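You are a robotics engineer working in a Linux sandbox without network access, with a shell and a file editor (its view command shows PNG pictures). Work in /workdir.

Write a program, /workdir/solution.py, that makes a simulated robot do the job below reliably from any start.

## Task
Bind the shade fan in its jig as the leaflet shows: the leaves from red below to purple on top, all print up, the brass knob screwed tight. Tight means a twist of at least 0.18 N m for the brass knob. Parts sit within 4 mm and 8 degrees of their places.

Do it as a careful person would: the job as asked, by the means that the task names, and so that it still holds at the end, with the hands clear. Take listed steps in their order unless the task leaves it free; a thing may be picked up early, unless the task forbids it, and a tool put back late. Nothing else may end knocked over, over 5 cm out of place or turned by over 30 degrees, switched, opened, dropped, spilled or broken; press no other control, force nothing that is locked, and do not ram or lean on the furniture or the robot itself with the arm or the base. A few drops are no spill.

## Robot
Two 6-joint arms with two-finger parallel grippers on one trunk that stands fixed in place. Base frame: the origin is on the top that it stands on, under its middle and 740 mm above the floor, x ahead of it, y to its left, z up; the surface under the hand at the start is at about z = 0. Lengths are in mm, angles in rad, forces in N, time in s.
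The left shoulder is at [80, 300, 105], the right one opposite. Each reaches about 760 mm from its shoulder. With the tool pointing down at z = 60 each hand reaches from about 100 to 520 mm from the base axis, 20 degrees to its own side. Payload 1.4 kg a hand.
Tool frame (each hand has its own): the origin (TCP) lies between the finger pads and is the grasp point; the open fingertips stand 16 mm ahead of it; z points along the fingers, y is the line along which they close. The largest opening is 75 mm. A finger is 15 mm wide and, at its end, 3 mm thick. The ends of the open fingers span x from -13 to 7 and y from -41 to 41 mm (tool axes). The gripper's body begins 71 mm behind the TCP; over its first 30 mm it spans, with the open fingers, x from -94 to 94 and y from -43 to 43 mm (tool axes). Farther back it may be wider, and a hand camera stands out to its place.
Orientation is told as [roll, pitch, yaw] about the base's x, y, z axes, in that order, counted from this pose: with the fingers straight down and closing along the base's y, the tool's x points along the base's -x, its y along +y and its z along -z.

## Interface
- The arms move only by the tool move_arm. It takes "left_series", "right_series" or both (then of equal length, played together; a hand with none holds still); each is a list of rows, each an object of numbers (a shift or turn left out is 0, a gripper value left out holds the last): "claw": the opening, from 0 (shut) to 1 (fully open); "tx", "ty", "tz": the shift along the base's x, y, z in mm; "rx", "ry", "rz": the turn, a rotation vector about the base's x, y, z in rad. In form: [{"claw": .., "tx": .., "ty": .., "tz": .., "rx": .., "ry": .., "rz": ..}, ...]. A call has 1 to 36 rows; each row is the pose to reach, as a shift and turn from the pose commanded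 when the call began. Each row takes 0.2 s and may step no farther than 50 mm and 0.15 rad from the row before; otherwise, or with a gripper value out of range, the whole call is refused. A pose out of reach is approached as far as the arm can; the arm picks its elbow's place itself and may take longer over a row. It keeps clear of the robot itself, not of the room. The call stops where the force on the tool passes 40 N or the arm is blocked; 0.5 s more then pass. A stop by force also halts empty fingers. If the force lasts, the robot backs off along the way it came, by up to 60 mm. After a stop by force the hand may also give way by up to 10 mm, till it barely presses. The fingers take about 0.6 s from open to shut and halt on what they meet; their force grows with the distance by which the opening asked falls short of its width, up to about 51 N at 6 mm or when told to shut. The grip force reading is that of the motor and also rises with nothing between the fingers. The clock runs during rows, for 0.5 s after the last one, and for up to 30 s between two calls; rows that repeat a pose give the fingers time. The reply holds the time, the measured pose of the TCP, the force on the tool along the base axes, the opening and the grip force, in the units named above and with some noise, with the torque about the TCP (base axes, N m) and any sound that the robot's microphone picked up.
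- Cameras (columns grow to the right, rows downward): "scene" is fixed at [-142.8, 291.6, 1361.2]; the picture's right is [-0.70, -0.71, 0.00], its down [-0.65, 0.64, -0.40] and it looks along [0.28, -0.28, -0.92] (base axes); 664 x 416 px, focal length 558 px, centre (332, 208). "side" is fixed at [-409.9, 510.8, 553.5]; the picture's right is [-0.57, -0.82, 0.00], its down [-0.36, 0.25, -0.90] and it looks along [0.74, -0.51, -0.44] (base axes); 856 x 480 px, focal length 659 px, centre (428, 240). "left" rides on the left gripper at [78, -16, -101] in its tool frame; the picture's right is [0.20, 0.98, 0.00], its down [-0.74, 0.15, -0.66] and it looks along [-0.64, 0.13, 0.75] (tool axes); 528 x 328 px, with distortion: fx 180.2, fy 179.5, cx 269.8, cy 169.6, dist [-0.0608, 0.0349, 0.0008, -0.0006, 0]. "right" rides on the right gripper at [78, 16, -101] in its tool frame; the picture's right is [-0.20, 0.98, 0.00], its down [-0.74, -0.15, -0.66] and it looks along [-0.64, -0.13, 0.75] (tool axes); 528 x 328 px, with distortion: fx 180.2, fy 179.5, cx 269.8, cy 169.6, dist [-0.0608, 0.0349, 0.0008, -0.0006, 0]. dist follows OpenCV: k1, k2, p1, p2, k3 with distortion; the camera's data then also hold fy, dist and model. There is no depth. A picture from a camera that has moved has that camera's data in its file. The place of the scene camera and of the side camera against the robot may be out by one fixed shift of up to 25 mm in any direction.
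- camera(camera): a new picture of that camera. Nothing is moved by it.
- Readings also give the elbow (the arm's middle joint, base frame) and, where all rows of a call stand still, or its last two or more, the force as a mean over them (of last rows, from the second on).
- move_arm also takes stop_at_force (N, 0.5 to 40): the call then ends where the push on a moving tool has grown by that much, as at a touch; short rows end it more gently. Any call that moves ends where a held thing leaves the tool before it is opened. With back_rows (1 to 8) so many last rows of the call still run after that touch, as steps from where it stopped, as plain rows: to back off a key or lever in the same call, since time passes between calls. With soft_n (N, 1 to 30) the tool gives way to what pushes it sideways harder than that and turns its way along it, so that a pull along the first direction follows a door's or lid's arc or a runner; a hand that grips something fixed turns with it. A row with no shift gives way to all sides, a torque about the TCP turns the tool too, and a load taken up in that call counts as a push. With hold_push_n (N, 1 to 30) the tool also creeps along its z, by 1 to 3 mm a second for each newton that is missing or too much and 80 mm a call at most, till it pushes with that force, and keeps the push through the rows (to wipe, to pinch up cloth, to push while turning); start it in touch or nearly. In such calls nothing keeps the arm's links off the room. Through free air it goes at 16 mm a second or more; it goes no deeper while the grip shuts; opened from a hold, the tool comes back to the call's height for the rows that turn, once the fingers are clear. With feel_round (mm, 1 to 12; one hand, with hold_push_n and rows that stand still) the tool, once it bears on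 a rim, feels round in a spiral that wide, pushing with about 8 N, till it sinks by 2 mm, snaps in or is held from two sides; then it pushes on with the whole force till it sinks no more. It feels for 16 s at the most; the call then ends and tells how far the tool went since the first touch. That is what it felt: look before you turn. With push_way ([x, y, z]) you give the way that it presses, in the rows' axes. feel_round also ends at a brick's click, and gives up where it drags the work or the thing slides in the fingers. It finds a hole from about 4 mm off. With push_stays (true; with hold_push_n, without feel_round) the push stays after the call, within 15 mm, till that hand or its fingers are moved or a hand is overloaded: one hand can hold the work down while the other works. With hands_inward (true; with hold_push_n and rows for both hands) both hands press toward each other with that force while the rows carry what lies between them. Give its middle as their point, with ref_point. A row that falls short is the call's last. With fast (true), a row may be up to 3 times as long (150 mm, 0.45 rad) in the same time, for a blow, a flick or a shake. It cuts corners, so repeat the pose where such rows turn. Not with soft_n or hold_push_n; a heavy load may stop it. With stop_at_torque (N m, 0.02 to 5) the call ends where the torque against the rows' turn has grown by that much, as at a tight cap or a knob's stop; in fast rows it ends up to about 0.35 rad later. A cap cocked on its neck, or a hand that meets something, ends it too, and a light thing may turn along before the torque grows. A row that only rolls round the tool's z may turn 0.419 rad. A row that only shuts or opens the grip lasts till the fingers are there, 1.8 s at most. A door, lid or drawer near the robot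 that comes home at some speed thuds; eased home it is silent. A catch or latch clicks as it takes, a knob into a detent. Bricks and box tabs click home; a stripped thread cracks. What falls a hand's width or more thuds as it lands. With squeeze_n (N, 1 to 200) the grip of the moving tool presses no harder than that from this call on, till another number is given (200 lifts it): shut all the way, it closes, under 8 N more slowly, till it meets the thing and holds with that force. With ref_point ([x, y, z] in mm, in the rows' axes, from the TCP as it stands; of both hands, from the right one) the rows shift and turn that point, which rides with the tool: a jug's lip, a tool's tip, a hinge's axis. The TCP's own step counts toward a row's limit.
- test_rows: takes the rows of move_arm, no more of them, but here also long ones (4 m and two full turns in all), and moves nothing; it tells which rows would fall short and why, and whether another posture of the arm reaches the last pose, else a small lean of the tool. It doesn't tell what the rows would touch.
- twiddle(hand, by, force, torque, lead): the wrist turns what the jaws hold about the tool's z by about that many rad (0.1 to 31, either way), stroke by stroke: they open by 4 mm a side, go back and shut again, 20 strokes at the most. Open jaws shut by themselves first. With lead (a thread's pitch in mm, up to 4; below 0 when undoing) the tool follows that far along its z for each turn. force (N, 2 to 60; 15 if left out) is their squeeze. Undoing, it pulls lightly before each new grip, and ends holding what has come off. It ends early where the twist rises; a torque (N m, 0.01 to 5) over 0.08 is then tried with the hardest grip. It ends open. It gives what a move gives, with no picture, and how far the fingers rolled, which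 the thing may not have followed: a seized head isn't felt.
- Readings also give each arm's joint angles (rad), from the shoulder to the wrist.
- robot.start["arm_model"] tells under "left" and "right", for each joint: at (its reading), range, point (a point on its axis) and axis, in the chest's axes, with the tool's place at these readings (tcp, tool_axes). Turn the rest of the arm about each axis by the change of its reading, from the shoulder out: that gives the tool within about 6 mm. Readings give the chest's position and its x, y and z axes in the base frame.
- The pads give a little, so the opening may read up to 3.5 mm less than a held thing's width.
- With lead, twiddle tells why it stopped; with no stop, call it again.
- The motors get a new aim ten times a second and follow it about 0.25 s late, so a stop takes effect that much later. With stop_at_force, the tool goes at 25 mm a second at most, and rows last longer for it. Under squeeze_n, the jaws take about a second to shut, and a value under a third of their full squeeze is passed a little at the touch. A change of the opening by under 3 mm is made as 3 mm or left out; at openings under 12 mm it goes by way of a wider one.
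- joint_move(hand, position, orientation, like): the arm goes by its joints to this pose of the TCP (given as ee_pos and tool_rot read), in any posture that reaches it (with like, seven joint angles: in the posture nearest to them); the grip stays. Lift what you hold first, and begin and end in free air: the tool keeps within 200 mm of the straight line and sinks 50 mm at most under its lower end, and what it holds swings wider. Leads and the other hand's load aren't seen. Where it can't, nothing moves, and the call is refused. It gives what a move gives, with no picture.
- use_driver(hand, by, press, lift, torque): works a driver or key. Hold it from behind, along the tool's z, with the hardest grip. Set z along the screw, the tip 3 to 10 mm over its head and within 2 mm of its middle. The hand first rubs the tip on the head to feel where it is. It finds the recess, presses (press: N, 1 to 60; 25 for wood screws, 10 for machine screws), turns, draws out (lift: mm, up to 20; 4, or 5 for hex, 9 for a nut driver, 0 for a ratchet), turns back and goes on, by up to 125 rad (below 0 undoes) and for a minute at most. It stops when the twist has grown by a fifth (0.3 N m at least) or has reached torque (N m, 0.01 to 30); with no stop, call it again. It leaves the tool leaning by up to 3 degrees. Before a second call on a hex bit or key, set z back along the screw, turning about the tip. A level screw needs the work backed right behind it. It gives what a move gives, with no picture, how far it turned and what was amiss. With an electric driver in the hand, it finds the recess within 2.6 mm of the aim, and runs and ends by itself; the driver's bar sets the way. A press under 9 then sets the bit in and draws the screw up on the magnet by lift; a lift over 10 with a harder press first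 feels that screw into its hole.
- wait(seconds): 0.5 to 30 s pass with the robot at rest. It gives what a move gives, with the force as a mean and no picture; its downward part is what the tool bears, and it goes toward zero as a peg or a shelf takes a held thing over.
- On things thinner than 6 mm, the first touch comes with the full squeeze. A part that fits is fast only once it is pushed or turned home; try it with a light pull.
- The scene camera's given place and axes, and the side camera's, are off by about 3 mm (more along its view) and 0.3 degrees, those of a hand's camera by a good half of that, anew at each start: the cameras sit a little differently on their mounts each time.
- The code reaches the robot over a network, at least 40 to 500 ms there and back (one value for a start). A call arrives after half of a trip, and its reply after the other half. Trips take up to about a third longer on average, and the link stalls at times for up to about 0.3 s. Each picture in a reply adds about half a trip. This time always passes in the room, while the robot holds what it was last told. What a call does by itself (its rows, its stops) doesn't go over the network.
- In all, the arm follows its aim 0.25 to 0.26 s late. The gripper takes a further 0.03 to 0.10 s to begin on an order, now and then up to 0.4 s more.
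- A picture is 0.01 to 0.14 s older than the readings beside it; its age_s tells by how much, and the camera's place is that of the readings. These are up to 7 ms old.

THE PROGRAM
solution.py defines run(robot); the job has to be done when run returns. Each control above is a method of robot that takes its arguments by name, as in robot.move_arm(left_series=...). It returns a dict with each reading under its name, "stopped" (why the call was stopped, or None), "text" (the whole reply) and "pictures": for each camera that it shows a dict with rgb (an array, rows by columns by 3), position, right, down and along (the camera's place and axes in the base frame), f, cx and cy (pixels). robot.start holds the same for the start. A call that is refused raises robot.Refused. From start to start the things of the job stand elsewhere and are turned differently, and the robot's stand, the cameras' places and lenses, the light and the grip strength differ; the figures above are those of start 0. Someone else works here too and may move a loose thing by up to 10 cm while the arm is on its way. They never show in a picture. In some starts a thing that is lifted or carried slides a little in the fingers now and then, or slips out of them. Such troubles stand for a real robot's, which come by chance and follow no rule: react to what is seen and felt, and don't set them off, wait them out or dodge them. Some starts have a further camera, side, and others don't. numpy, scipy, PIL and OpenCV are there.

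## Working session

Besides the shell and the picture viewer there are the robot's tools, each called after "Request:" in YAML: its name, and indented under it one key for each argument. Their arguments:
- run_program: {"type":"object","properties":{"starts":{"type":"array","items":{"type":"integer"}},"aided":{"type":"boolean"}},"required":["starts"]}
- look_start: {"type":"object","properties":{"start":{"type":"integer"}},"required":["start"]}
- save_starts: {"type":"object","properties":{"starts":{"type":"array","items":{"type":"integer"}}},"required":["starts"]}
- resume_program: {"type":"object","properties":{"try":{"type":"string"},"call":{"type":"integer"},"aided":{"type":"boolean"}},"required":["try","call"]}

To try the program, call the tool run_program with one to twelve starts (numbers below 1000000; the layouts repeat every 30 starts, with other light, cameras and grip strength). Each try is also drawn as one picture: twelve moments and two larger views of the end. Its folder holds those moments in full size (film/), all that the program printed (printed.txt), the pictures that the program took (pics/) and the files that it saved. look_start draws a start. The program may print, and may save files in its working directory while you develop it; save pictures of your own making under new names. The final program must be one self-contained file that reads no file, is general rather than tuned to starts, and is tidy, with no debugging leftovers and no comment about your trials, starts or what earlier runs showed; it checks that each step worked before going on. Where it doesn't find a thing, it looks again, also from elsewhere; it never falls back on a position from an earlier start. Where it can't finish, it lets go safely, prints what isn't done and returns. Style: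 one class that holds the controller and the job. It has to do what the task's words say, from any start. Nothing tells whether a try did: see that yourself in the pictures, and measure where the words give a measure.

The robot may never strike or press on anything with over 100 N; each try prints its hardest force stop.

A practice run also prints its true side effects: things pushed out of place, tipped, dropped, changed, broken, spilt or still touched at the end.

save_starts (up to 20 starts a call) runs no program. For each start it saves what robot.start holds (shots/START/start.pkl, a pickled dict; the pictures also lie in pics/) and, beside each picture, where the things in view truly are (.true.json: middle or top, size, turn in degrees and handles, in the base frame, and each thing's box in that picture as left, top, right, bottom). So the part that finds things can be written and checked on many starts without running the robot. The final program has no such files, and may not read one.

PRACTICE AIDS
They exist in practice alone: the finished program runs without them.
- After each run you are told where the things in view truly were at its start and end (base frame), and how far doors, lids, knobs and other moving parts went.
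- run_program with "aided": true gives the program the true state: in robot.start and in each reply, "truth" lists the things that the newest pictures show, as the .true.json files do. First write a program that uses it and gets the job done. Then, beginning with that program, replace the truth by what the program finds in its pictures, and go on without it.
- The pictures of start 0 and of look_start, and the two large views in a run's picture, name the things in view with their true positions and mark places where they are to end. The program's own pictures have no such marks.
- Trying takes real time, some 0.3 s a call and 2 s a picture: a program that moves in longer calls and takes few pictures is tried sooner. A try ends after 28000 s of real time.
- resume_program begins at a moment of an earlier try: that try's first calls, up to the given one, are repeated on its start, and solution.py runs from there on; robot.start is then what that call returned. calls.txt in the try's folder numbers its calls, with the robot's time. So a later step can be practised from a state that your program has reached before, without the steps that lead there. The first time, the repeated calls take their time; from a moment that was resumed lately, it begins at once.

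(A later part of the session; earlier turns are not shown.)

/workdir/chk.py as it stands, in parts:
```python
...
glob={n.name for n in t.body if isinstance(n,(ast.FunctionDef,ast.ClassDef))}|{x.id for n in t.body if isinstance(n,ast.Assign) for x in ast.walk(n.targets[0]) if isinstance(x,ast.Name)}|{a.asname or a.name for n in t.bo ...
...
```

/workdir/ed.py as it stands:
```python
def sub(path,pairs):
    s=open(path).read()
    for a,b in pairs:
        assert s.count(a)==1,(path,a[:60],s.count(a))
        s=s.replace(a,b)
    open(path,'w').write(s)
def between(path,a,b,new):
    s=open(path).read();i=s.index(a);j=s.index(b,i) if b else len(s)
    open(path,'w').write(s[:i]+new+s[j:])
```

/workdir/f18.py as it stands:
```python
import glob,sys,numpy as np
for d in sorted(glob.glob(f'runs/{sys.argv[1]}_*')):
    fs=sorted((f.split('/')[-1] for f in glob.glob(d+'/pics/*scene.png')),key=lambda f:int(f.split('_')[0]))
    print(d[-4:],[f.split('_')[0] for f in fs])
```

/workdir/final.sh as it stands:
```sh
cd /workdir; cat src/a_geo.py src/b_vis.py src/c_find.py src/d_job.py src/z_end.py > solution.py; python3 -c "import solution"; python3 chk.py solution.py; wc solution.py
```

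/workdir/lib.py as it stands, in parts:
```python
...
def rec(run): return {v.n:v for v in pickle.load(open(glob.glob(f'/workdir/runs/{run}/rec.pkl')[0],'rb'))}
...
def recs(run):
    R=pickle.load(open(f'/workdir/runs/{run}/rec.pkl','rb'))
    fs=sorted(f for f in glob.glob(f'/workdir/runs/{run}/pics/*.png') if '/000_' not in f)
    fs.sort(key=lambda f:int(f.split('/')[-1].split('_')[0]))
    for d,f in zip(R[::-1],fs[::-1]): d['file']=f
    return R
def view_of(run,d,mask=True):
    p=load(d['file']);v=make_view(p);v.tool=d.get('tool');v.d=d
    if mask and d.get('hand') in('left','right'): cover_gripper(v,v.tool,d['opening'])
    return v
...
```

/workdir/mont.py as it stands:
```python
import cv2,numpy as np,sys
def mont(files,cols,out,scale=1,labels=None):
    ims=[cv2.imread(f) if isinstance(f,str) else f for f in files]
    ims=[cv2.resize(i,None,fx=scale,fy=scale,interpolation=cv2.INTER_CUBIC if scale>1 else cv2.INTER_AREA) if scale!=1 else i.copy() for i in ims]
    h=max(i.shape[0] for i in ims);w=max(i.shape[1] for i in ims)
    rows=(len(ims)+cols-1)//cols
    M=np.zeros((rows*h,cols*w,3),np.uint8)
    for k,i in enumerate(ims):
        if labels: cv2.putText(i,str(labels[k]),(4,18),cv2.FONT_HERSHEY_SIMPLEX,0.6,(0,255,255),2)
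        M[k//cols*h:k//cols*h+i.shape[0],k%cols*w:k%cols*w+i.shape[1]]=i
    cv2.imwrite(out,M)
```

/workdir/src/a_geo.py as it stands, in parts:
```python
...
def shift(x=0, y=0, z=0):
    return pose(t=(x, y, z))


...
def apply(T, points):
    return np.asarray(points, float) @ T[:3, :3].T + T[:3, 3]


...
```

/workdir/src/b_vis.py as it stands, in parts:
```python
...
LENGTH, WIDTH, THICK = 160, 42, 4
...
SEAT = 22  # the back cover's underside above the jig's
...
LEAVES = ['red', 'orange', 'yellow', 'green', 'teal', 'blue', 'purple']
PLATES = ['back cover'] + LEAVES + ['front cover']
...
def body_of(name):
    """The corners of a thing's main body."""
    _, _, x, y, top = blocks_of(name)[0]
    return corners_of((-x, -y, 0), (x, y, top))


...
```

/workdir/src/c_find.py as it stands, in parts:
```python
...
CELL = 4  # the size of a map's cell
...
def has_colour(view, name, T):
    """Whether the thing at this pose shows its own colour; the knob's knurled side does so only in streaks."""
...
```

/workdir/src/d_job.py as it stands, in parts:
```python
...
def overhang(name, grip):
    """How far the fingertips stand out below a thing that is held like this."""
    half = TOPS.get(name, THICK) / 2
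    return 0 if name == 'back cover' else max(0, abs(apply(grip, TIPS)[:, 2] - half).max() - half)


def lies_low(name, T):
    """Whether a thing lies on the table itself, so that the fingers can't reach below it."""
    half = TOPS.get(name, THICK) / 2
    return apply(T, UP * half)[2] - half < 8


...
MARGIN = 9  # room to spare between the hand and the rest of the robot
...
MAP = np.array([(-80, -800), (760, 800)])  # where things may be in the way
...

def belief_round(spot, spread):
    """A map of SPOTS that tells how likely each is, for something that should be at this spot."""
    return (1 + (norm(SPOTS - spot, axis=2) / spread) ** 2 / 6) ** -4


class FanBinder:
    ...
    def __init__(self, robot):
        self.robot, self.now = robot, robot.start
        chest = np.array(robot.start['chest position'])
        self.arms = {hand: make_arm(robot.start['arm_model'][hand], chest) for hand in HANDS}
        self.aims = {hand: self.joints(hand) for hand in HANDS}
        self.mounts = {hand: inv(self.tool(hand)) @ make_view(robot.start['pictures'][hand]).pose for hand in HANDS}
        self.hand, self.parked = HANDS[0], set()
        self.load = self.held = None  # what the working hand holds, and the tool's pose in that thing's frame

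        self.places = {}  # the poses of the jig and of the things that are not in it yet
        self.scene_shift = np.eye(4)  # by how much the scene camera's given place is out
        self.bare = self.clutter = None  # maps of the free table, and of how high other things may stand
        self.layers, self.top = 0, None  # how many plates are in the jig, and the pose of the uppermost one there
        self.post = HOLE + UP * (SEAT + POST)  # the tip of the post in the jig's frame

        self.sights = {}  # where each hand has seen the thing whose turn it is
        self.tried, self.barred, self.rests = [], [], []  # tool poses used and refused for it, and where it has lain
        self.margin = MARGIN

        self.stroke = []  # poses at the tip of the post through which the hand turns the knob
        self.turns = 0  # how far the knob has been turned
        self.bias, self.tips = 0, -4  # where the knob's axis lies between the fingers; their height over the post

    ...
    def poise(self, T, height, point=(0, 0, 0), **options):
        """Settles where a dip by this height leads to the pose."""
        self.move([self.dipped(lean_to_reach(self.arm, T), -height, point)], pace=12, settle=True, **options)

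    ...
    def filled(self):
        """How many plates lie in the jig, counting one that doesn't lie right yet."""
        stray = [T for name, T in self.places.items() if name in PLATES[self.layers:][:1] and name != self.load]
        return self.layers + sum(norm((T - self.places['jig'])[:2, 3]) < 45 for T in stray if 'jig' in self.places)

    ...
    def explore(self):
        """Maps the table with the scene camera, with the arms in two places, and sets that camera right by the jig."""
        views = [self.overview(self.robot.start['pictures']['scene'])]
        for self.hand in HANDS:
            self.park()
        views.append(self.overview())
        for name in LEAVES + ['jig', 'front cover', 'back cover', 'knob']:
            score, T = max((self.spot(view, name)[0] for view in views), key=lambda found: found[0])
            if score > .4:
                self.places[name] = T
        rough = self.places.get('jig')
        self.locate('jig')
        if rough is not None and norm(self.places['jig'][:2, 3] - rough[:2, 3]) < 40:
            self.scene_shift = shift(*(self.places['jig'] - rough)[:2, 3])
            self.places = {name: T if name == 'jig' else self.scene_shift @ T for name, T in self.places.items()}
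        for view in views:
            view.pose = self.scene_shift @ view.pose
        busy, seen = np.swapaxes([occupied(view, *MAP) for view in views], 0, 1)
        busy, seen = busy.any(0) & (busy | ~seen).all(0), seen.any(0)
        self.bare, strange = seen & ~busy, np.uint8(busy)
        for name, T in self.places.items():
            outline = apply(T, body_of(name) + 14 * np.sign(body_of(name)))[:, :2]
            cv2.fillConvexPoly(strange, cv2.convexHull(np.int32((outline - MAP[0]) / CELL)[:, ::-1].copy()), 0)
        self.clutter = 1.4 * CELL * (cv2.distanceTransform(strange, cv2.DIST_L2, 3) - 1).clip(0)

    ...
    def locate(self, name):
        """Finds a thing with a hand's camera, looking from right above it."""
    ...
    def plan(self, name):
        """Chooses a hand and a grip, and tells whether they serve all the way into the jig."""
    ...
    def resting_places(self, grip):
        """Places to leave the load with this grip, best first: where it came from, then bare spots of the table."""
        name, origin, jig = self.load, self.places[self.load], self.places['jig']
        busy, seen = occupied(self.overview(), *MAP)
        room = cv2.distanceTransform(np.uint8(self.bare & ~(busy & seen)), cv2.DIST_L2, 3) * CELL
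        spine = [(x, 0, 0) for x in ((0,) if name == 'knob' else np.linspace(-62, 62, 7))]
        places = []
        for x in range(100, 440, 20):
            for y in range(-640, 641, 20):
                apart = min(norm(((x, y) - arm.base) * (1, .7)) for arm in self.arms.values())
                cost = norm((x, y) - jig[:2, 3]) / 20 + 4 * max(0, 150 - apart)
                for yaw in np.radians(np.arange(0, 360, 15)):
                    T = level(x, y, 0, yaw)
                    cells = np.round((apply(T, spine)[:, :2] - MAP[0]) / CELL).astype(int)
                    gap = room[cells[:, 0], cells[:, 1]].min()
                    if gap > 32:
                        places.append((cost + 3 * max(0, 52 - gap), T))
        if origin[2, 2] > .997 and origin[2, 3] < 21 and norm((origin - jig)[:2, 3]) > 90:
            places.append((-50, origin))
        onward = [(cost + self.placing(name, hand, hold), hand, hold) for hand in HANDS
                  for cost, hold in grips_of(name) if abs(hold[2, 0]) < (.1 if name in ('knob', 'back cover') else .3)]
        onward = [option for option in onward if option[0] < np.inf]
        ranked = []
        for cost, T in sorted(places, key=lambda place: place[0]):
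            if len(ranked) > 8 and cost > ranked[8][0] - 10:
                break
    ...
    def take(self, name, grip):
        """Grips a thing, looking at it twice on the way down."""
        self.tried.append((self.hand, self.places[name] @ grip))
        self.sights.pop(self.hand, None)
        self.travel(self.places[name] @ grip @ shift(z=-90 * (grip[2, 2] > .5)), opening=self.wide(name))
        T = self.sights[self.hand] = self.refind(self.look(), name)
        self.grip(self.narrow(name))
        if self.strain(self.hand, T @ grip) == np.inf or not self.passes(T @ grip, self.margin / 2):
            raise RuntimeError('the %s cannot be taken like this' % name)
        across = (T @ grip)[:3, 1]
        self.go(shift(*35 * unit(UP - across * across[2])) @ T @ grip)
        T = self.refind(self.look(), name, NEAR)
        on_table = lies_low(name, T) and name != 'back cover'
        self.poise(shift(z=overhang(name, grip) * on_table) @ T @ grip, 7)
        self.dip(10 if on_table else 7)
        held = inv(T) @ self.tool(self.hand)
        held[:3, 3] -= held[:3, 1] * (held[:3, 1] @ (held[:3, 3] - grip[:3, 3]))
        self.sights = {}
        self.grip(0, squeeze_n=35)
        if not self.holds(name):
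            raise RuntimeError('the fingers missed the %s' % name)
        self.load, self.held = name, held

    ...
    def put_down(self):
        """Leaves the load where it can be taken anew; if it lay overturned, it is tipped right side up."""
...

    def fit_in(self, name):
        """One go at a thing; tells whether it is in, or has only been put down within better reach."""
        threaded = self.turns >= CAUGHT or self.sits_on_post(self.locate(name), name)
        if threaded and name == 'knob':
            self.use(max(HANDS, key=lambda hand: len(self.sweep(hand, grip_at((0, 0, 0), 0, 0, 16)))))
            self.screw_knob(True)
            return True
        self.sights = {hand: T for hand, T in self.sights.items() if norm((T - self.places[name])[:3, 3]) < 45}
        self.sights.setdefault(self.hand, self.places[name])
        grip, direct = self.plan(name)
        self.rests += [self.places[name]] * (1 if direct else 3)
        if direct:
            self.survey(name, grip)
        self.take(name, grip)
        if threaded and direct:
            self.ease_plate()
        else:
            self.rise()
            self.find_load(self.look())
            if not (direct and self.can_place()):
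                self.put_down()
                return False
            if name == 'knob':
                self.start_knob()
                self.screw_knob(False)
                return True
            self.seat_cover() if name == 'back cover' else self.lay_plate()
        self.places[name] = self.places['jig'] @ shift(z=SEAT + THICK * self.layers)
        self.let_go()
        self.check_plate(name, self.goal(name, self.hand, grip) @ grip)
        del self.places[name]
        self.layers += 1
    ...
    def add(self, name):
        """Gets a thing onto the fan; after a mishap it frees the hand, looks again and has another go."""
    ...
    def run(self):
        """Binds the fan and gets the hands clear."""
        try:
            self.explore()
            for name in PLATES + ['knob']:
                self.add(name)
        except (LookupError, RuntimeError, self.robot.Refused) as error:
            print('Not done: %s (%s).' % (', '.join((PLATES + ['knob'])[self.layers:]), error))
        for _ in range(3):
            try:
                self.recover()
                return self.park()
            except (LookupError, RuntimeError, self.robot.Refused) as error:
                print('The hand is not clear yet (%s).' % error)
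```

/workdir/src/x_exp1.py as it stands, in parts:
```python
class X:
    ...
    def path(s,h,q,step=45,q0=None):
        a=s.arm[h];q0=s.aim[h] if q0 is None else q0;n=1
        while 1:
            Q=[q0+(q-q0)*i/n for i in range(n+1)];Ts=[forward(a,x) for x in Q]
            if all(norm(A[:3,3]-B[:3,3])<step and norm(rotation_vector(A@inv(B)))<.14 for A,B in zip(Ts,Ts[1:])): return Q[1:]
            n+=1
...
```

Request:
run_program:
  starts: [4023,4026,4029,4034,4039,4040,4041,4043,4044,4046,4047,4049]

```text
start 4023: the program ran to its end; ended at 882 s after 561 calls; force stops 0; side effects: none; picture: runs/036_start4023/film.png
truly, at the start (base frame, mm): binding jig middle [229.0, -180.0, 32.0], turned 159.0 degrees; back cover middle [448.0, -237.0, 29.0], turned -112.0 degrees; red shade leaf middle [415.0, 33.0, 16.0], turned -83.0 degrees; orange shade leaf middle [349.0, -389.0, 16.0], turned -93.0 degrees; yellow shade leaf middle [202.0, -378.0, 16.0], turned -92.0 degrees; green shade leaf middle [342.0, 23.0, 16.0], turned -81.0 degrees; teal shade leaf middle [195.0, 3.0, 16.0], turned -80.0 degrees; blue shade leaf middle [275.0, -383.0, 16.0], turned -97.0 degrees; purple shade leaf middle [423.0, -395.0, 16.0], turned -95.0 degrees; front cover middle [268.0, 13.0, 16.0], turned -84.0 degrees; brass knob middle [256.0, -560.0, 7.0], turned 151.0 degrees; leaf rest middle [312.0, -386.0, 7.0], turned -94.0 degrees; cover rest middle [414.0, -158.0, 7.0], turned -94.0 degrees; tape cuttings box middle [575.0, 235.0, 35.0], turned -90.0 degrees; leaflet middle [619.0, -212.0, 133.0], turned -90.0 degrees; leaf rest middle [305.0, 18.0, 7.0], turned -82.0 degrees
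truly, at the end (base frame, mm): binding jig middle [229.0, -180.0, 32.0], turned 159.0 degrees; back cover middle [228.0, -179.0, 44.0], turned 158.0 degrees; red shade leaf middle [228.0, -180.0, 28.0], turned 158.0 degrees; orange shade leaf middle [228.0, -179.0, 32.0], turned 158.0 degrees; yellow shade leaf middle [228.0, -180.0, 36.0], turned 158.0 degrees; green shade leaf middle [227.0, -180.0, 40.0], turned 158.0 degrees; teal shade leaf middle [228.0, -180.0, 44.0], turned 158.0 degrees; blue shade leaf middle [228.0, -180.0, 48.0], turned 158.0 degrees; purple shade leaf middle [228.0, -179.0, 52.0], turned 158.0 degrees; front cover middle [228.0, -180.0, 56.0], turned 158.0 degrees; brass knob middle [287.0, -204.0, 64.0], turned -152.0 degrees; leaf rest middle [312.0, -386.0, 7.0], turned -94.0 degrees

start 4026: the program ran to its end; ended at 1316 s after 677 calls; force stops 0; side effects: none; picture: runs/036_start4026/film.png
truly, at the start (base frame, mm): binding jig middle [305.0, -120.0, 32.0], turned -90.0 degrees; back cover middle [466.0, -165.0, 22.0], turned 89.0 degrees; red shade leaf middle [373.0, 107.0, 16.0], turned -93.0 degrees; orange shade leaf middle [341.0, -393.0, 16.0], turned -71.0 degrees; yellow shade leaf middle [200.0, -438.0, 16.0], turned -70.0 degrees; green shade leaf middle [299.0, 110.0, 16.0], turned -91.0 degrees; teal shade leaf middle [151.0, 115.0, 16.0], turned -90.0 degrees; blue shade leaf middle [271.0, -416.0, 16.0], turned -75.0 degrees; purple shade leaf middle [412.0, -370.0, 16.0], turned -73.0 degrees; front cover middle [225.0, 113.0, 16.0], turned -94.0 degrees; brass knob middle [103.0, -100.0, 7.0], turned -116.0 degrees; leaf rest middle [306.0, -404.0, 7.0], turned -72.0 degrees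; tape cuttings box middle [575.0, 335.0, 35.0], turned -90.0 degrees; cover rest middle [410.0, -120.0, 7.0], turned -90.0 degrees; leaf rest middle [262.0, 111.0, 7.0], turned -92.0 degrees; leaflet middle [614.0, -123.0, 133.0], turned -88.0 degrees
truly, at the end (base frame, mm): binding jig middle [305.0, -120.0, 32.0], turned -90.0 degrees; back cover middle [305.0, -120.0, 44.0], turned -91.0 degrees; red shade leaf middle [306.0, -120.0, 28.0], turned -90.0 degrees; orange shade leaf middle [305.0, -120.0, 32.0], turned -90.0 degrees; yellow shade leaf middle [305.0, -120.0, 36.0], turned -91.0 degrees; green shade leaf middle [306.0, -120.0, 40.0], turned -91.0 degrees; teal shade leaf middle [305.0, -121.0, 44.0], turned -90.0 degrees; blue shade leaf middle [305.0, -121.0, 48.0], turned -90.0 degrees; purple shade leaf middle [305.0, -120.0, 52.0], turned -90.0 degrees; front cover middle [305.0, -120.0, 56.0], turned -90.0 degrees; brass knob middle [305.0, -56.0, 64.0], turned -63.0 degrees; leaf rest middle [306.0, -404.0, 7.0], turned -72.0 degrees

start 4029: the program ran to its end; ended at 1081 s after 713 calls; force stops 0; side effects: none; picture: runs/036_start4029/film.png
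truly, at the start (base frame, mm): binding jig middle [254.0, 444.0, 32.0], turned 20.0 degrees; back cover middle [246.0, 294.0, 22.0], turned -7.0 degrees; red shade leaf middle [414.0, 633.0, 16.0], turned -90.0 degrees; orange shade leaf middle [360.0, 121.0, 16.0], turned -91.0 degrees; yellow shade leaf middle [212.0, 126.0, 16.0], turned -90.0 degrees; green shade leaf middle [340.0, 632.0, 16.0], turned -88.0 degrees; teal shade leaf middle [192.0, 630.0, 16.0], turned -87.0 degrees; blue shade leaf middle [286.0, 123.0, 16.0], turned -95.0 degrees; purple shade leaf middle [434.0, 118.0, 16.0], turned -93.0 degrees; front cover middle [266.0, 631.0, 16.0], turned -91.0 degrees; brass knob middle [92.0, 171.0, 7.0], turned -134.0 degrees; teal t-shirt middle [429.0, -350.0, 2.0], its own corners (two of the hem, then the upper outer ends) [[660.0, -517.0, 2.0], [660.0, -184.0, 2.0], [314.0, -98.0, 3.0], [314.0, -602.0, 3.0]], the middle of its top edge [226.0, -350.0, 2.0], 100% lying open; cover rest middle [410.0, 380.0, 7.0], turned -90.0 degrees; leaf rest middle [323.0, 122.0, 7.0], turned -92.0 degrees; leaflet middle [603.0, 386.0, 133.0], turned -88.0 degrees; dye lot cards box middle [615.0, 35.0, 30.0], turned -90.0 degrees
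truly, at the end (base frame, mm): binding jig middle [254.0, 444.0, 32.0], turned 20.0 degrees; back cover middle [254.0, 444.0, 44.0], turned 19.0 degrees; red shade leaf middle [254.0, 444.0, 28.0], turned 19.0 degrees; orange shade leaf middle [254.0, 444.0, 32.0], turned 19.0 degrees; yellow shade leaf middle [253.0, 444.0, 36.0], turned 19.0 degrees; green shade leaf middle [253.0, 444.0, 40.0], turned 19.0 degrees; teal shade leaf middle [253.0, 444.0, 44.0], turned 19.0 degrees; blue shade leaf middle [253.0, 444.0, 48.0], turned 20.0 degrees; purple shade leaf middle [253.0, 444.0, 52.0], turned 20.0 degrees; front cover middle [253.0, 443.0, 56.0], turned 20.0 degrees; brass knob middle [193.0, 423.0, 64.0], turned 36.0 degrees; leaf rest middle [303.0, 632.0, 7.0], turned -89.0 degrees; cover rest middle [410.0, 380.0, 7.0], turned -90.0 degrees

start 4034: the program ran to its end; ended at 1277 s after 764 calls; force stops 0; side effects: none; picture: runs/036_start4034/film.png
truly, at the start (base frame, mm): binding jig middle [309.0, -148.0, 32.0], turned 89.0 degrees; back cover middle [156.0, -67.0, 22.0], turned -102.0 degrees; red shade leaf middle [410.0, 148.0, 16.0], turned -88.0 degrees; orange shade leaf middle [350.0, -407.0, 16.0], turned -104.0 degrees; yellow shade leaf middle [208.0, -368.0, 16.0], turned -103.0 degrees; green shade leaf middle [336.0, 143.0, 16.0], turned -86.0 degrees; teal shade leaf middle [188.0, 135.0, 16.0], turned -85.0 degrees; blue shade leaf middle [279.0, -388.0, 16.0], turned -108.0 degrees; purple shade leaf middle [422.0, -427.0, 16.0], turned -106.0 degrees; front cover middle [262.0, 139.0, 16.0], turned -89.0 degrees; brass knob middle [193.0, -244.0, 7.0], turned -19.0 degrees; leaf rest middle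 [315.0, -397.0, 7.0], turned -105.0 degrees; tape cuttings box middle [575.0, 335.0, 35.0], turned -90.0 degrees; cover rest middle [410.0, -120.0, 7.0], turned -90.0 degrees; leaf rest middle [299.0, 141.0, 7.0], turned -87.0 degrees; leaflet middle [601.0, -92.0, 133.0], turned -85.0 degrees
truly, at the end (base frame, mm): binding jig middle [309.0, -148.0, 32.0], turned 88.0 degrees; back cover middle [309.0, -147.0, 44.0], turned 87.0 degrees; red shade leaf middle [309.0, -147.0, 28.0], turned 88.0 degrees; orange shade leaf middle [309.0, -147.0, 32.0], turned 88.0 degrees; yellow shade leaf middle [309.0, -148.0, 36.0], turned 88.0 degrees; green shade leaf middle [309.0, -147.0, 40.0], turned 88.0 degrees; teal shade leaf middle [309.0, -147.0, 44.0], turned 87.0 degrees; blue shade leaf middle [309.0, -148.0, 48.0], turned 88.0 degrees; purple shade leaf middle [309.0, -148.0, 52.0], turned 88.0 degrees; front cover middle [309.0, -146.0, 56.0], turned 88.0 degrees; brass knob middle [306.0, -211.0, 64.0], turned 104.0 degrees; leaf rest middle [315.0, -397.0, 7.0], turned -105.0 degrees

start 4039: the program ran to its end; ended at 1130 s after 587 calls; force stops 0; side effects: none; picture: runs/036_start4039/film.png
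truly, at the start (base frame, mm): binding jig middle [211.0, -166.0, 32.0], turned -173.0 degrees; back cover middle [421.0, -166.0, 36.0], turned 101.0 degrees; red shade leaf middle [354.0, 87.0, 16.0], turned -99.0 degrees; orange shade leaf middle [352.0, -362.0, 16.0], turned -83.0 degrees; yellow shade leaf middle [204.0, -377.0, 16.0], turned -82.0 degrees; green shade leaf middle [281.0, 97.0, 16.0], turned -97.0 degrees; teal shade leaf middle [134.0, 117.0, 16.0], turned -96.0 degrees; blue shade leaf middle [278.0, -369.0, 16.0], turned -87.0 degrees; purple shade leaf middle [425.0, -355.0, 16.0], turned -85.0 degrees; front cover middle [207.0, 107.0, 16.0], turned -100.0 degrees; brass knob middle [222.0, -46.0, 7.0], turned -151.0 degrees; leaf rest middle [315.0, -366.0, 7.0], turned -84.0 degrees; cover rest middle [434.0, -166.0, 7.0], turned -82.0 degrees; tape cuttings box middle [575.0, 335.0, 35.0], turned -90.0 degrees; leaflet middle [586.0, -98.0, 133.0], turned -91.0 degrees; leaf rest middle [244.0, 102.0, 7.0], turned -98.0 degrees
truly, at the end (base frame, mm): binding jig middle [211.0, -166.0, 32.0], turned -173.0 degrees; back cover middle [210.0, -166.0, 44.0], turned -174.0 degrees; red shade leaf middle [210.0, -167.0, 28.0], turned -173.0 degrees; orange shade leaf middle [210.0, -166.0, 32.0], turned -174.0 degrees; yellow shade leaf middle [210.0, -166.0, 36.0], turned -174.0 degrees; green shade leaf middle [210.0, -166.0, 40.0], turned -174.0 degrees; teal shade leaf middle [210.0, -166.0, 44.0], turned -174.0 degrees; blue shade leaf middle [210.0, -167.0, 48.0], turned -174.0 degrees; purple shade leaf middle [210.0, -166.0, 52.0], turned -174.0 degrees; front cover middle [210.0, -166.0, 56.0], turned -174.0 degrees; brass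 knob middle [273.0, -160.0, 64.0], turned -112.0 degrees; leaf rest middle [315.0, -366.0, 7.0], turned -84.0 degrees

start 4040: the program ran to its end; ended at 1298 s after 728 calls; force stops 0; side effects: none; picture: runs/036_start4040/film.png
truly, at the start (base frame, mm): binding jig middle [300.0, -142.0, 32.0], turned 82.0 degrees; back cover middle [406.0, -194.0, 36.0], turned -84.0 degrees; red shade leaf middle [374.0, 122.0, 16.0], turned -91.0 degrees; orange shade leaf middle [353.0, -383.0, 16.0], turned -87.0 degrees; yellow shade leaf middle [205.0, -387.0, 16.0], turned -86.0 degrees; green shade leaf middle [300.0, 123.0, 16.0], turned -89.0 degrees; teal shade leaf middle [152.0, 124.0, 16.0], turned -88.0 degrees; blue shade leaf middle [279.0, -385.0, 16.0], turned -91.0 degrees; purple shade leaf middle [427.0, -380.0, 16.0], turned -89.0 degrees; front cover middle [226.0, 123.0, 16.0], turned -92.0 degrees; brass knob middle [159.0, -233.0, 7.0], turned 167.0 degrees; cover rest middle [406.0, -194.0, 7.0], turned -84.0 degrees; leaf rest middle [316.0, -384.0, 7.0], turned -88.0 degrees; tape cuttings box middle [575.0, 335.0, 35.0], turned -90.0 degrees; leaf rest middle [263.0, 123.0, 7.0], turned -90.0 degrees; dye lot cards box middle [615.0, -465.0, 30.0], turned -90.0 degrees
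truly, at the end (base frame, mm): binding jig middle [300.0, -142.0, 32.0], turned 82.0 degrees; back cover middle [300.0, -141.0, 44.0], turned 81.0 degrees; red shade leaf middle [299.0, -141.0, 28.0], turned 81.0 degrees; orange shade leaf middle [300.0, -141.0, 32.0], turned 81.0 degrees; yellow shade leaf middle [300.0, -141.0, 36.0], turned 81.0 degrees; green shade leaf middle [299.0, -142.0, 40.0], turned 81.0 degrees; teal shade leaf middle [299.0, -142.0, 44.0], turned 81.0 degrees; blue shade leaf middle [299.0, -141.0, 48.0], turned 82.0 degrees; purple shade leaf middle [299.0, -141.0, 52.0], turned 82.0 degrees; front cover middle [299.0, -140.0, 56.0], turned 81.0 degrees; brass knob middle [290.0, -204.0, 64.0], turned -82.0 degrees; leaf rest middle [316.0, -384.0, 7.0], turned -88.0 degrees

start 4041: the program ran to its end; ended at 1222 s after 883 calls; force stops 0; side effects: none; picture: runs/036_start4041/film.png
truly, at the start (base frame, mm): binding jig middle [252.0, 283.0, 32.0], turned -53.0 degrees; back cover middle [469.0, 295.0, 22.0], turned -84.0 degrees; red shade leaf middle [430.0, 516.0, 16.0], turned -95.0 degrees; orange shade leaf middle [351.0, 26.0, 16.0], turned -100.0 degrees; yellow shade leaf middle [206.0, 54.0, 16.0], turned -99.0 degrees; green shade leaf middle [356.0, 521.0, 16.0], turned -93.0 degrees; teal shade leaf middle [208.0, 532.0, 16.0], turned -92.0 degrees; blue shade leaf middle [278.0, 40.0, 16.0], turned -104.0 degrees; purple shade leaf middle [424.0, 13.0, 16.0], turned -102.0 degrees; front cover middle [282.0, 527.0, 16.0], turned -96.0 degrees; brass knob middle [102.0, 172.0, 7.0], turned -112.0 degrees; teal t-shirt middle [429.0, -450.0, 2.0], its own corners (two of the hem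, then the upper outer ends) [[660.0, -617.0, 2.0], [660.0, -284.0, 2.0], [314.0, -198.0, 3.0], [314.0, -702.0, 3.0]], the middle of its top edge [226.0, -450.0, 2.0], 100% lying open; leaf rest middle [319.0, 524.0, 7.0], turned -94.0 degrees; dye lot cards box middle [615.0, -65.0, 30.0], turned -90.0 degrees; leaf rest middle [315.0, 33.0, 7.0], turned -101.0 degrees; tape cuttings box middle [575.0, 735.0, 35.0], turned -90.0 degrees
truly, at the end (base frame, mm): binding jig middle [252.0, 283.0, 32.0], turned -53.0 degrees; back cover middle [251.0, 284.0, 44.0], turned -53.0 degrees; red shade leaf middle [251.0, 283.0, 28.0], turned -53.0 degrees; orange shade leaf middle [252.0, 284.0, 32.0], turned -53.0 degrees; yellow shade leaf middle [251.0, 284.0, 36.0], turned -53.0 degrees; green shade leaf middle [251.0, 284.0, 40.0], turned -53.0 degrees; teal shade leaf middle [251.0, 284.0, 44.0], turned -53.0 degrees; blue shade leaf middle [251.0, 285.0, 48.0], turned -53.0 degrees; purple shade leaf middle [251.0, 285.0, 52.0], turned -53.0 degrees; front cover middle [251.0, 284.0, 56.0], turned -53.0 degrees; brass knob middle [213.0, 335.0, 64.0], turned -36.0 degrees; leaf rest middle [319.0, 524.0, 7.0], turned -94.0 degrees

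start 4043: the program ran to its end; ended at 1463 s after 1018 calls; force stops 0; side effects: none; picture: runs/036_start4043/film.png
truly, at the start (base frame, mm): binding jig middle [242.0, -172.0, 32.0], turned 150.0 degrees; back cover middle [443.0, -284.0, 35.0], turned 115.0 degrees; red shade leaf middle [383.0, 45.0, 16.0], turned -100.0 degrees; orange shade leaf middle [373.0, -484.0, 16.0], turned -102.0 degrees; yellow shade leaf middle [229.0, -450.0, 16.0], turned -101.0 degrees; green shade leaf middle [310.0, 57.0, 16.0], turned -98.0 degrees; teal shade leaf middle [164.0, 80.0, 16.0], turned -97.0 degrees; blue shade leaf middle [301.0, -467.0, 16.0], turned -106.0 degrees; purple shade leaf middle [445.0, -501.0, 16.0], turned -104.0 degrees; front cover middle [237.0, 68.0, 16.0], turned -101.0 degrees; brass knob middle [475.0, -130.0, 7.0], turned -110.0 degrees; tape cuttings box middle [575.0, 235.0, 35.0], turned -90.0 degrees; leaf rest middle [337.0, -475.0, 7.0], turned -103.0 degrees; leaf rest middle [274.0, 62.0, 7.0], turned -99.0 degrees; teal t-shirt middle [429.0, -950.0, 2.0], its own corners (two of the hem, then the upper outer ends) [[660.0, -1117.0, 2.0], [660.0, -784.0, 2.0], [314.0, -698.0, 3.0], [314.0, -1202.0, 3.0]], the middle of its top edge [226.0, -950.0, 2.0], 100% lying open; dye lot cards box middle [615.0, -565.0, 30.0], turned -90.0 degrees
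truly, at the end (base frame, mm): binding jig middle [242.0, -172.0, 32.0], turned 150.0 degrees; back cover middle [242.0, -172.0, 44.0], turned 149.0 degrees; red shade leaf middle [242.0, -172.0, 28.0], turned 150.0 degrees; orange shade leaf middle [243.0, -172.0, 32.0], turned 150.0 degrees; yellow shade leaf middle [242.0, -172.0, 36.0], turned 150.0 degrees; green shade leaf middle [242.0, -173.0, 40.0], turned 150.0 degrees; teal shade leaf middle [242.0, -172.0, 44.0], turned 150.0 degrees; blue shade leaf middle [243.0, -173.0, 48.0], turned 150.0 degrees; purple shade leaf middle [276.0, -298.0, 2.0], turned 161.0 degrees; front cover middle [242.0, -172.0, 52.0], turned 150.0 degrees; brass knob middle [297.0, -205.0, 64.0], turned 64.0 degrees; leaf rest middle [337.0, -475.0, 7.0], turned -103.0 degrees

start 4044: the program ran to its end; ended at 1074 s after 615 calls; force stops 0; side effects: none; picture: runs/036_start4044/film.png
truly, at the start (base frame, mm): binding jig middle [255.0, 307.0, 32.0], turned -169.0 degrees; back cover middle [431.0, 283.0, 37.0], turned 88.0 degrees; red shade leaf middle [336.0, 611.0, 16.0], turned -111.0 degrees; orange shade leaf middle [368.0, 105.0, 16.0], turned -91.0 degrees; yellow shade leaf middle [220.0, 109.0, 16.0], turned -90.0 degrees; green shade leaf middle [266.0, 636.0, 16.0], turned -109.0 degrees; teal shade leaf middle [127.0, 686.0, 16.0], turned -108.0 degrees; blue shade leaf middle [294.0, 107.0, 16.0], turned -95.0 degrees; purple shade leaf middle [441.0, 103.0, 16.0], turned -93.0 degrees; front cover middle [197.0, 661.0, 16.0], turned -112.0 degrees; brass knob middle [192.0, 418.0, 7.0], turned -162.0 degrees; cover rest middle [424.0, 336.0, 7.0], turned -94.0 degrees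; teal t-shirt middle [429.0, -350.0, 2.0], its own corners (two of the hem, then the upper outer ends) [[660.0, -517.0, 2.0], [660.0, -184.0, 2.0], [314.0, -98.0, 3.0], [314.0, -602.0, 3.0]], the middle of its top edge [226.0, -350.0, 2.0], 100% lying open; leaf rest middle [331.0, 106.0, 7.0], turned -92.0 degrees; leaflet middle [615.0, 434.0, 133.0], turned -90.0 degrees; dye lot cards box middle [615.0, 35.0, 30.0], turned -90.0 degrees
truly, at the end (base frame, mm): binding jig middle [255.0, 307.0, 32.0], turned -169.0 degrees; back cover middle [255.0, 307.0, 44.0], turned -170.0 degrees; red shade leaf middle [255.0, 307.0, 28.0], turned -169.0 degrees; orange shade leaf middle [255.0, 307.0, 32.0], turned -169.0 degrees; yellow shade leaf middle [255.0, 307.0, 36.0], turned -169.0 degrees; green shade leaf middle [255.0, 307.0, 40.0], turned -169.0 degrees; teal shade leaf middle [255.0, 307.0, 44.0], turned -169.0 degrees; blue shade leaf middle [256.0, 307.0, 48.0], turned -169.0 degrees; purple shade leaf middle [255.0, 307.0, 52.0], turned -169.0 degrees; front cover middle [255.0, 307.0, 56.0], turned -169.0 degrees; brass knob middle [318.0, 319.0, 64.0], turned 101.0 degrees; leaf rest middle [232.0, 649.0, 7.0], turned -110.0 degrees

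start 4046: the program ran to its end; ended at 1052 s after 668 calls; force stops 0; side effects: none; picture: runs/036_start4046/film.png
truly, at the start (base frame, mm): binding jig middle [200.0, -122.0, 32.0], turned -55.0 degrees; back cover middle [400.0, -261.0, 28.0], turned -168.0 degrees; red shade leaf middle [378.0, 94.0, 16.0], turned -112.0 degrees; orange shade leaf middle [332.0, -402.0, 16.0], turned -84.0 degrees; yellow shade leaf middle [184.0, -414.0, 16.0], turned -83.0 degrees; green shade leaf middle [308.0, 121.0, 16.0], turned -110.0 degrees; teal shade leaf middle [170.0, 173.0, 16.0], turned -109.0 degrees; blue shade leaf middle [258.0, -408.0, 16.0], turned -88.0 degrees; purple shade leaf middle [406.0, -396.0, 16.0], turned -86.0 degrees; front cover middle [239.0, 147.0, 16.0], turned -113.0 degrees; brass knob middle [60.0, -166.0, 7.0], turned -180.0 degrees; cover rest middle [382.0, -180.0, 7.0], turned -70.0 degrees; leaf rest middle [295.0, -405.0, 7.0], turned -85.0 degrees; tape cuttings box middle [575.0, 335.0, 35.0], turned -90.0 degrees; leaf rest middle [274.0, 134.0, 7.0], turned -111.0 degrees; leaflet middle [614.0, -136.0, 133.0], turned -91.0 degrees
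truly, at the end (base frame, mm): binding jig middle [200.0, -122.0, 32.0], turned -56.0 degrees; back cover middle [200.0, -122.0, 44.0], turned -56.0 degrees; red shade leaf middle [200.0, -122.0, 28.0], turned -56.0 degrees; orange shade leaf middle [200.0, -122.0, 32.0], turned -56.0 degrees; yellow shade leaf middle [200.0, -122.0, 36.0], turned -56.0 degrees; green shade leaf middle [200.0, -121.0, 40.0], turned -56.0 degrees; teal shade leaf middle [200.0, -121.0, 44.0], turned -56.0 degrees; blue shade leaf middle [200.0, -122.0, 48.0], turned -56.0 degrees; purple shade leaf middle [199.0, -122.0, 52.0], turned -56.0 degrees; front cover middle [199.0, -121.0, 56.0], turned -56.0 degrees; brass knob middle [165.0, -68.0, 64.0], turned -96.0 degrees; leaf rest middle [295.0, -405.0, 7.0], turned -85.0 degrees

start 4047: the program ran to its end; ended at 1755 s after 1088 calls; force stops 0; side effects: none; picture: runs/036_start4047/film.png
truly, at the start (base frame, mm): binding jig middle [195.0, -37.0, 32.0], turned -173.0 degrees; back cover middle [420.0, -33.0, 25.0], turned 91.0 degrees; red shade leaf middle [380.0, 168.0, 16.0], turned -88.0 degrees; orange shade leaf middle [319.0, -335.0, 16.0], turned -69.0 degrees; yellow shade leaf middle [179.0, -385.0, 16.0], turned -68.0 degrees; green shade leaf middle [306.0, 164.0, 16.0], turned -86.0 degrees; teal shade leaf middle [158.0, 156.0, 16.0], turned -85.0 degrees; blue shade leaf middle [249.0, -360.0, 16.0], turned -73.0 degrees; purple shade leaf middle [388.0, -310.0, 16.0], turned -71.0 degrees; front cover middle [232.0, 160.0, 16.0], turned -89.0 degrees; brass knob middle [232.0, -147.0, 7.0], turned -32.0 degrees; leaf rest middle [284.0, -347.0, 7.0], turned -70.0 degrees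; tape cuttings box middle [525.0, 385.0, 35.0], turned -90.0 degrees; leaf rest middle [269.0, 162.0, 7.0], turned -87.0 degrees; dye lot cards box middle [565.0, -415.0, 30.0], turned -90.0 degrees; cover rest middle [364.0, -69.0, 7.0], turned -97.0 degrees
truly, at the end (base frame, mm): binding jig middle [195.0, -37.0, 32.0], turned -173.0 degrees; back cover middle [194.0, -37.0, 44.0], turned -173.0 degrees; red shade leaf middle [194.0, -37.0, 28.0], turned -174.0 degrees; orange shade leaf middle [194.0, -38.0, 32.0], turned -173.0 degrees; yellow shade leaf middle [193.0, -38.0, 36.0], turned -173.0 degrees; green shade leaf middle [195.0, -37.0, 40.0], turned -173.0 degrees; teal shade leaf middle [195.0, -38.0, 44.0], turned -173.0 degrees; blue shade leaf middle [194.0, -38.0, 48.0], turned -173.0 degrees; purple shade leaf middle [193.0, -37.0, 52.0], turned -173.0 degrees; front cover middle [194.0, -37.0, 56.0], turned -173.0 degrees; brass knob middle [258.0, -30.0, 64.0], turned -27.0 degrees; leaf rest middle [284.0, -347.0, 7.0], turned -70.0 degrees

start 4049: the program ran to its end; ended at 1253 s after 827 calls; force stops 0; side effects: none; picture: runs/036_start4049/film.png
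truly, at the start (base frame, mm): binding jig middle [305.0, 380.0, 32.0], turned -90.0 degrees; back cover middle [436.0, 377.0, 36.0], turned -68.0 degrees; red shade leaf middle [308.0, 594.0, 16.0], turned -118.0 degrees; orange shade leaf middle [304.0, 84.0, 16.0], turned -111.0 degrees; yellow shade leaf middle [167.0, 139.0, 16.0], turned -110.0 degrees; green shade leaf middle [242.0, 627.0, 16.0], turned -116.0 degrees; teal shade leaf middle [109.0, 694.0, 16.0], turned -115.0 degrees; blue shade leaf middle [235.0, 111.0, 16.0], turned -115.0 degrees; purple shade leaf middle [373.0, 56.0, 16.0], turned -113.0 degrees; front cover middle [176.0, 661.0, 16.0], turned -119.0 degrees; brass knob middle [217.0, 405.0, 7.0], turned 171.0 degrees; cover rest middle [410.0, 342.0, 7.0], turned -104.0 degrees; teal t-shirt middle [429.0, -350.0, 2.0], its own corners (two of the hem, then the upper outer ends) [[660.0, -517.0, 2.0], [660.0, -184.0, 2.0], [314.0, -98.0, 3.0], [314.0, -602.0, 3.0]], the middle of its top edge [226.0, -350.0, 2.0], 100% lying open; leaflet middle [612.0, 413.0, 133.0], turned -89.0 degrees; leaf rest middle [270.0, 98.0, 7.0], turned -112.0 degrees; dye lot cards box middle [615.0, 35.0, 30.0], turned -90.0 degrees
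truly, at the end (base frame, mm): binding jig middle [305.0, 380.0, 32.0], turned -90.0 degrees; back cover middle [304.0, 381.0, 44.0], turned -90.0 degrees; red shade leaf middle [304.0, 381.0, 28.0], turned -90.0 degrees; orange shade leaf middle [305.0, 381.0, 32.0], turned -90.0 degrees; yellow shade leaf middle [305.0, 382.0, 36.0], turned -90.0 degrees; green shade leaf middle [304.0, 382.0, 40.0], turned -90.0 degrees; teal shade leaf middle [305.0, 382.0, 44.0], turned -90.0 degrees; blue shade leaf middle [305.0, 382.0, 48.0], turned -90.0 degrees; purple shade leaf middle [305.0, 382.0, 52.0], turned -90.0 degrees; front cover middle [304.0, 382.0, 56.0], turned -89.0 degrees; brass knob middle [304.0, 445.0, 64.0], turned 118.0 degrees; leaf rest middle [208.0, 644.0, 7.0], turned -117.0 degrees
```

```bash
cd /workdir; for d in runs/036_*; do echo -n "$(wc -c < $d/printed.txt) "; done; echo; cat runs/036_start4043/printed.txt; python3 f18.py 036 | grep 4043; cat > f23.py <<'E'
import glob,sys,cv2,os
from mont import mont
if os.path.exists('v/a.png'): os.remove('v/a.png')
d=f'runs/036_start4043'
fs=sorted(glob.glob(d+'/pics/*.png'),key=lambda f:int(f.split('/')[-1].split('_')[0]))
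N=[int(f.split('/')[-1].split('_')[0]) for f in fs]
a,b,k=map(int,sys.argv[1:4])
sel=[(f,n) for f,n in zip(fs,N) if a<=n<=b][::k]
print(len(sel),N[-1])
mont([cv2.resize(cv2.imread(f)[:290,90:450] if 'scene' not in f else cv2.imread(f),(174,140),interpolation=cv2.INTER_AREA) for f,n in sel],8,'/workdir/v/a.png',labels=[str(n)+f[-9:-8] for f,n in sel])
E
python3 f23.py 450 1000 3
```

```text
0 0 0 0 0 0 0 0 0 0 0 0 
4043 ['000', '004', '251', '538', '747']
64 1068
```

View /workdir/v/a.png

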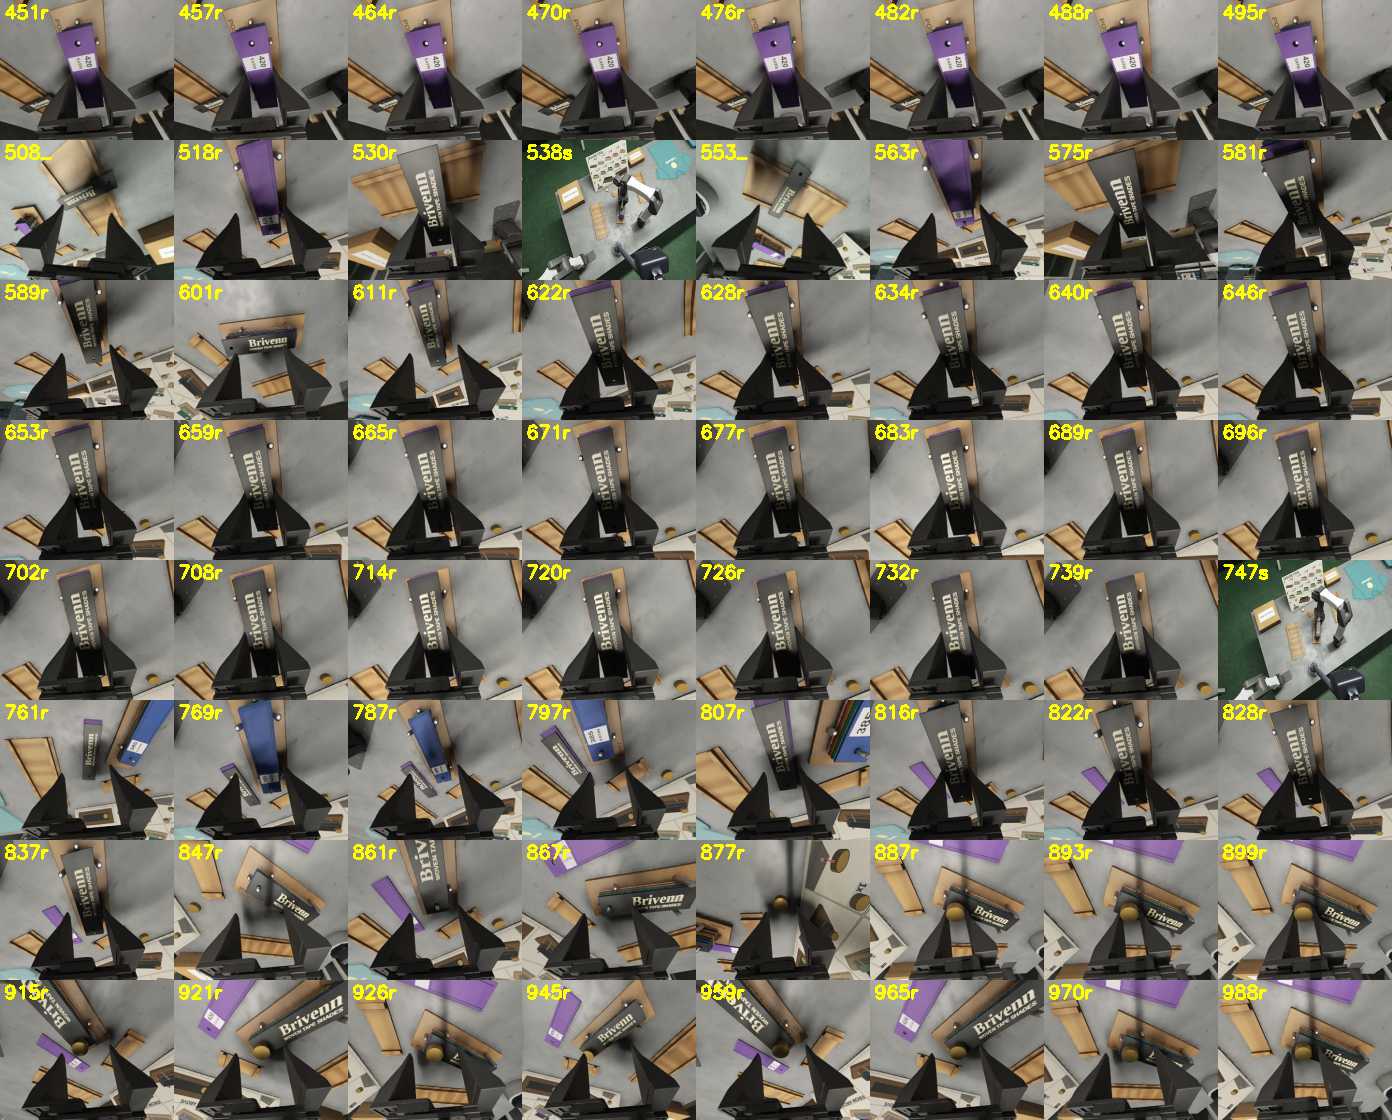

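```bash
cd /workdir && python3 - <<'E'
from ed import sub
sub('src/d_job.py',[
('''def belief_round(spot, spread):''','''def erase(grid, name, T, margin):
    """Clears a thing's outline, with this margin, from a map of the table."""
    outline = apply(T, body_of(name) + margin * np.sign(body_of(name)))[:, :2]
    cv2.fillConvexPoly(grid, cv2.convexHull(np.int32((outline - MAP[0]) / CELL)[:, ::-1].copy()), 0)


def belief_round(spot, spread):'''),
('''            outline = apply(T, body_of(name) + 14 * np.sign(body_of(name)))[:, :2]
            cv2.fillConvexPoly(strange, cv2.convexHull(np.int32((outline - MAP[0]) / CELL)[:, ::-1].copy()), 0)
''','''            erase(strange, name, T, 14)
'''),
('''        self.margin = MARGIN

''','''        self.margin = MARGIN
        self.piled = False  # whether it was last found on another plate, which the fingers may take along

'''),
('''        room = cv2.distanceTransform(np.uint8(self.bare & ~(busy & seen)), cv2.DIST_L2, 3) * CELL
''','''        free = np.uint8(self.bare & ~(busy & seen))
        for other in set(self.places) - {name}:
            erase(free, other, self.places[other], 0)
        room = cv2.distanceTransform(free, cv2.DIST_L2, 3) * CELL
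'''),
("and norm((origin - jig)[:2, 3]) > 90:","and norm((origin - jig)[:2, 3]) > 90 and not self.piled:"),
('''        """Grips a thing, looking at it twice on the way down."""''',
 '''        """Grips a thing, looking at it twice on the way down. The fingertips stay above what it lies on."""'''),
('''        on_table = lies_low(name, T) and name != 'back cover'
        self.poise(shift(z=overhang(name, grip) * on_table) @ T @ grip, 7)
''','''        on_table = lies_low(name, T) and name != 'back cover' and not self.piled
        self.poise(shift(z=overhang(name, grip) * (on_table or self.piled)) @ T @ grip, 7)
'''),
('''    def fit_in(self, name):
        """One go at a thing; tells whether it is in, or has only been put down within better reach."""
''','''    def stack_is_whole(self):
        """Whether the plate that went on last still shows in the jig."""
        view = self.locate('jig')
        place = self.places['jig'] @ shift(z=SEAT + THICK * (self.layers - 1))
        return has_colour(view, PLATES[self.layers - 1], place)

    def fit_in(self, name):
        """One go at a thing; tells whether its turn is over, or it has only been put down to be taken anew.

        A plate that lies astray on the stack is put down, so that the stack can be checked. If the plate
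        below has come out with it, that one is uncovered and has its turn again."""
'''),
('''        grip, direct = self.plan(name)
''','''        astray = 0 < self.layers < self.filled()
        covers = self.piled and not astray and not self.stack_is_whole()
        if covers:
            self.places.setdefault(PLATES[self.layers - 1], self.places[name] @ shift(z=-THICK))
        grip, direct = self.plan(name)
        self.piled = covers or astray and not (threaded and direct)
        direct = direct and not self.piled
'''),
('''                self.put_down()
                return False
''','''                self.put_down()
                self.layers -= int(covers)
                return covers
'''),
('''            for name in PLATES + ['knob']:
                self.add(name)
''','''            while self.layers < len(PLATES):
                self.add(PLATES[self.layers])
            self.add('knob')
'''),
])
E
sh final.sh
cat > f24.py <<'E'
exec(open('lib.py').read());exec(open('src/d_job.py').read())
import collections
ok=collections.Counter();dep=[]
for r in sorted(glob.glob('runs/028_*')+glob.glob('runs/034_*')+glob.glob('runs/030_*')):
    if not os.path.exists(r+'/rec.pkl'): continue
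    run=r[5:];R=recs(run);prev=None;done=set()
    for a,d in zip(R,R[1:]):
        if a['load'] in LEAVES+['front cover'] and d['load']==a['load'] and a['load'] not in done and abs(d['held'][2,0])<.1 and a['places'][a['load']][2,3]>9:
            done.add(a['load']);dep.append(overhang(d['load'],d['held']))
    for d in R:
        if d['hand']=='scene' or d['load'] or not 0<d['layers']<9 or d['tool'][2,3]<120: continue
        fs=[f for f in d['fits'] if f['name']=='jig' and f['share']>.55]
        if not fs or norm((fs[-1]['pose']-d['tool'])[:2,3])>90: continue
        L=d['layers'];nxt=d['places'].get(PLATES[L]);J=max(fs,key=lambda f:f['score'])['pose']
        if nxt is not None and norm((nxt-J)[:2,3])<60: continue
        v=view_of(run,d);P=J@shift(z=SEAT+THICK*(L-1))
        ok['there',PLATES[L-1],bool(has_colour(v,PLATES[L-1],P))]+=1
        if L<8: ok['missing',PLATES[L],bool(has_colour(v,PLATES[L],P@shift(z=4)))]+=1
print(sorted(ok.items()));print(len(dep),np.percentile(dep,[1,5,25,50,75,95,99]))
E
timeout 200 python3 f24.py
```

```text
UNUSED __init__
attr never read set() attr never set set()
no docstring: ['__init__']
 1730 11607 86754 solution.py
[(('missing', 'blue', False), 50), (('missing', 'green', False), 48), (('missing', 'orange', False), 61), (('missing', 'purple', False), 45), (('missing', 'red', False), 56), (('missing', 'teal', False), 42), (('missing', 'yellow', False), 56), (('there', 'back cover', True), 56), (('there', 'blue', True), 45), (('there', 'green', True), 42), (('there', 'orange', True), 56), (('there', 'purple', True), 46), (('there', 'red', True), 61), (('there', 'teal', True), 50), (('there', 'yellow', True), 48)]
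173 [0.  1.2 4.9 5.6 6.4 7.8 8.9]
```

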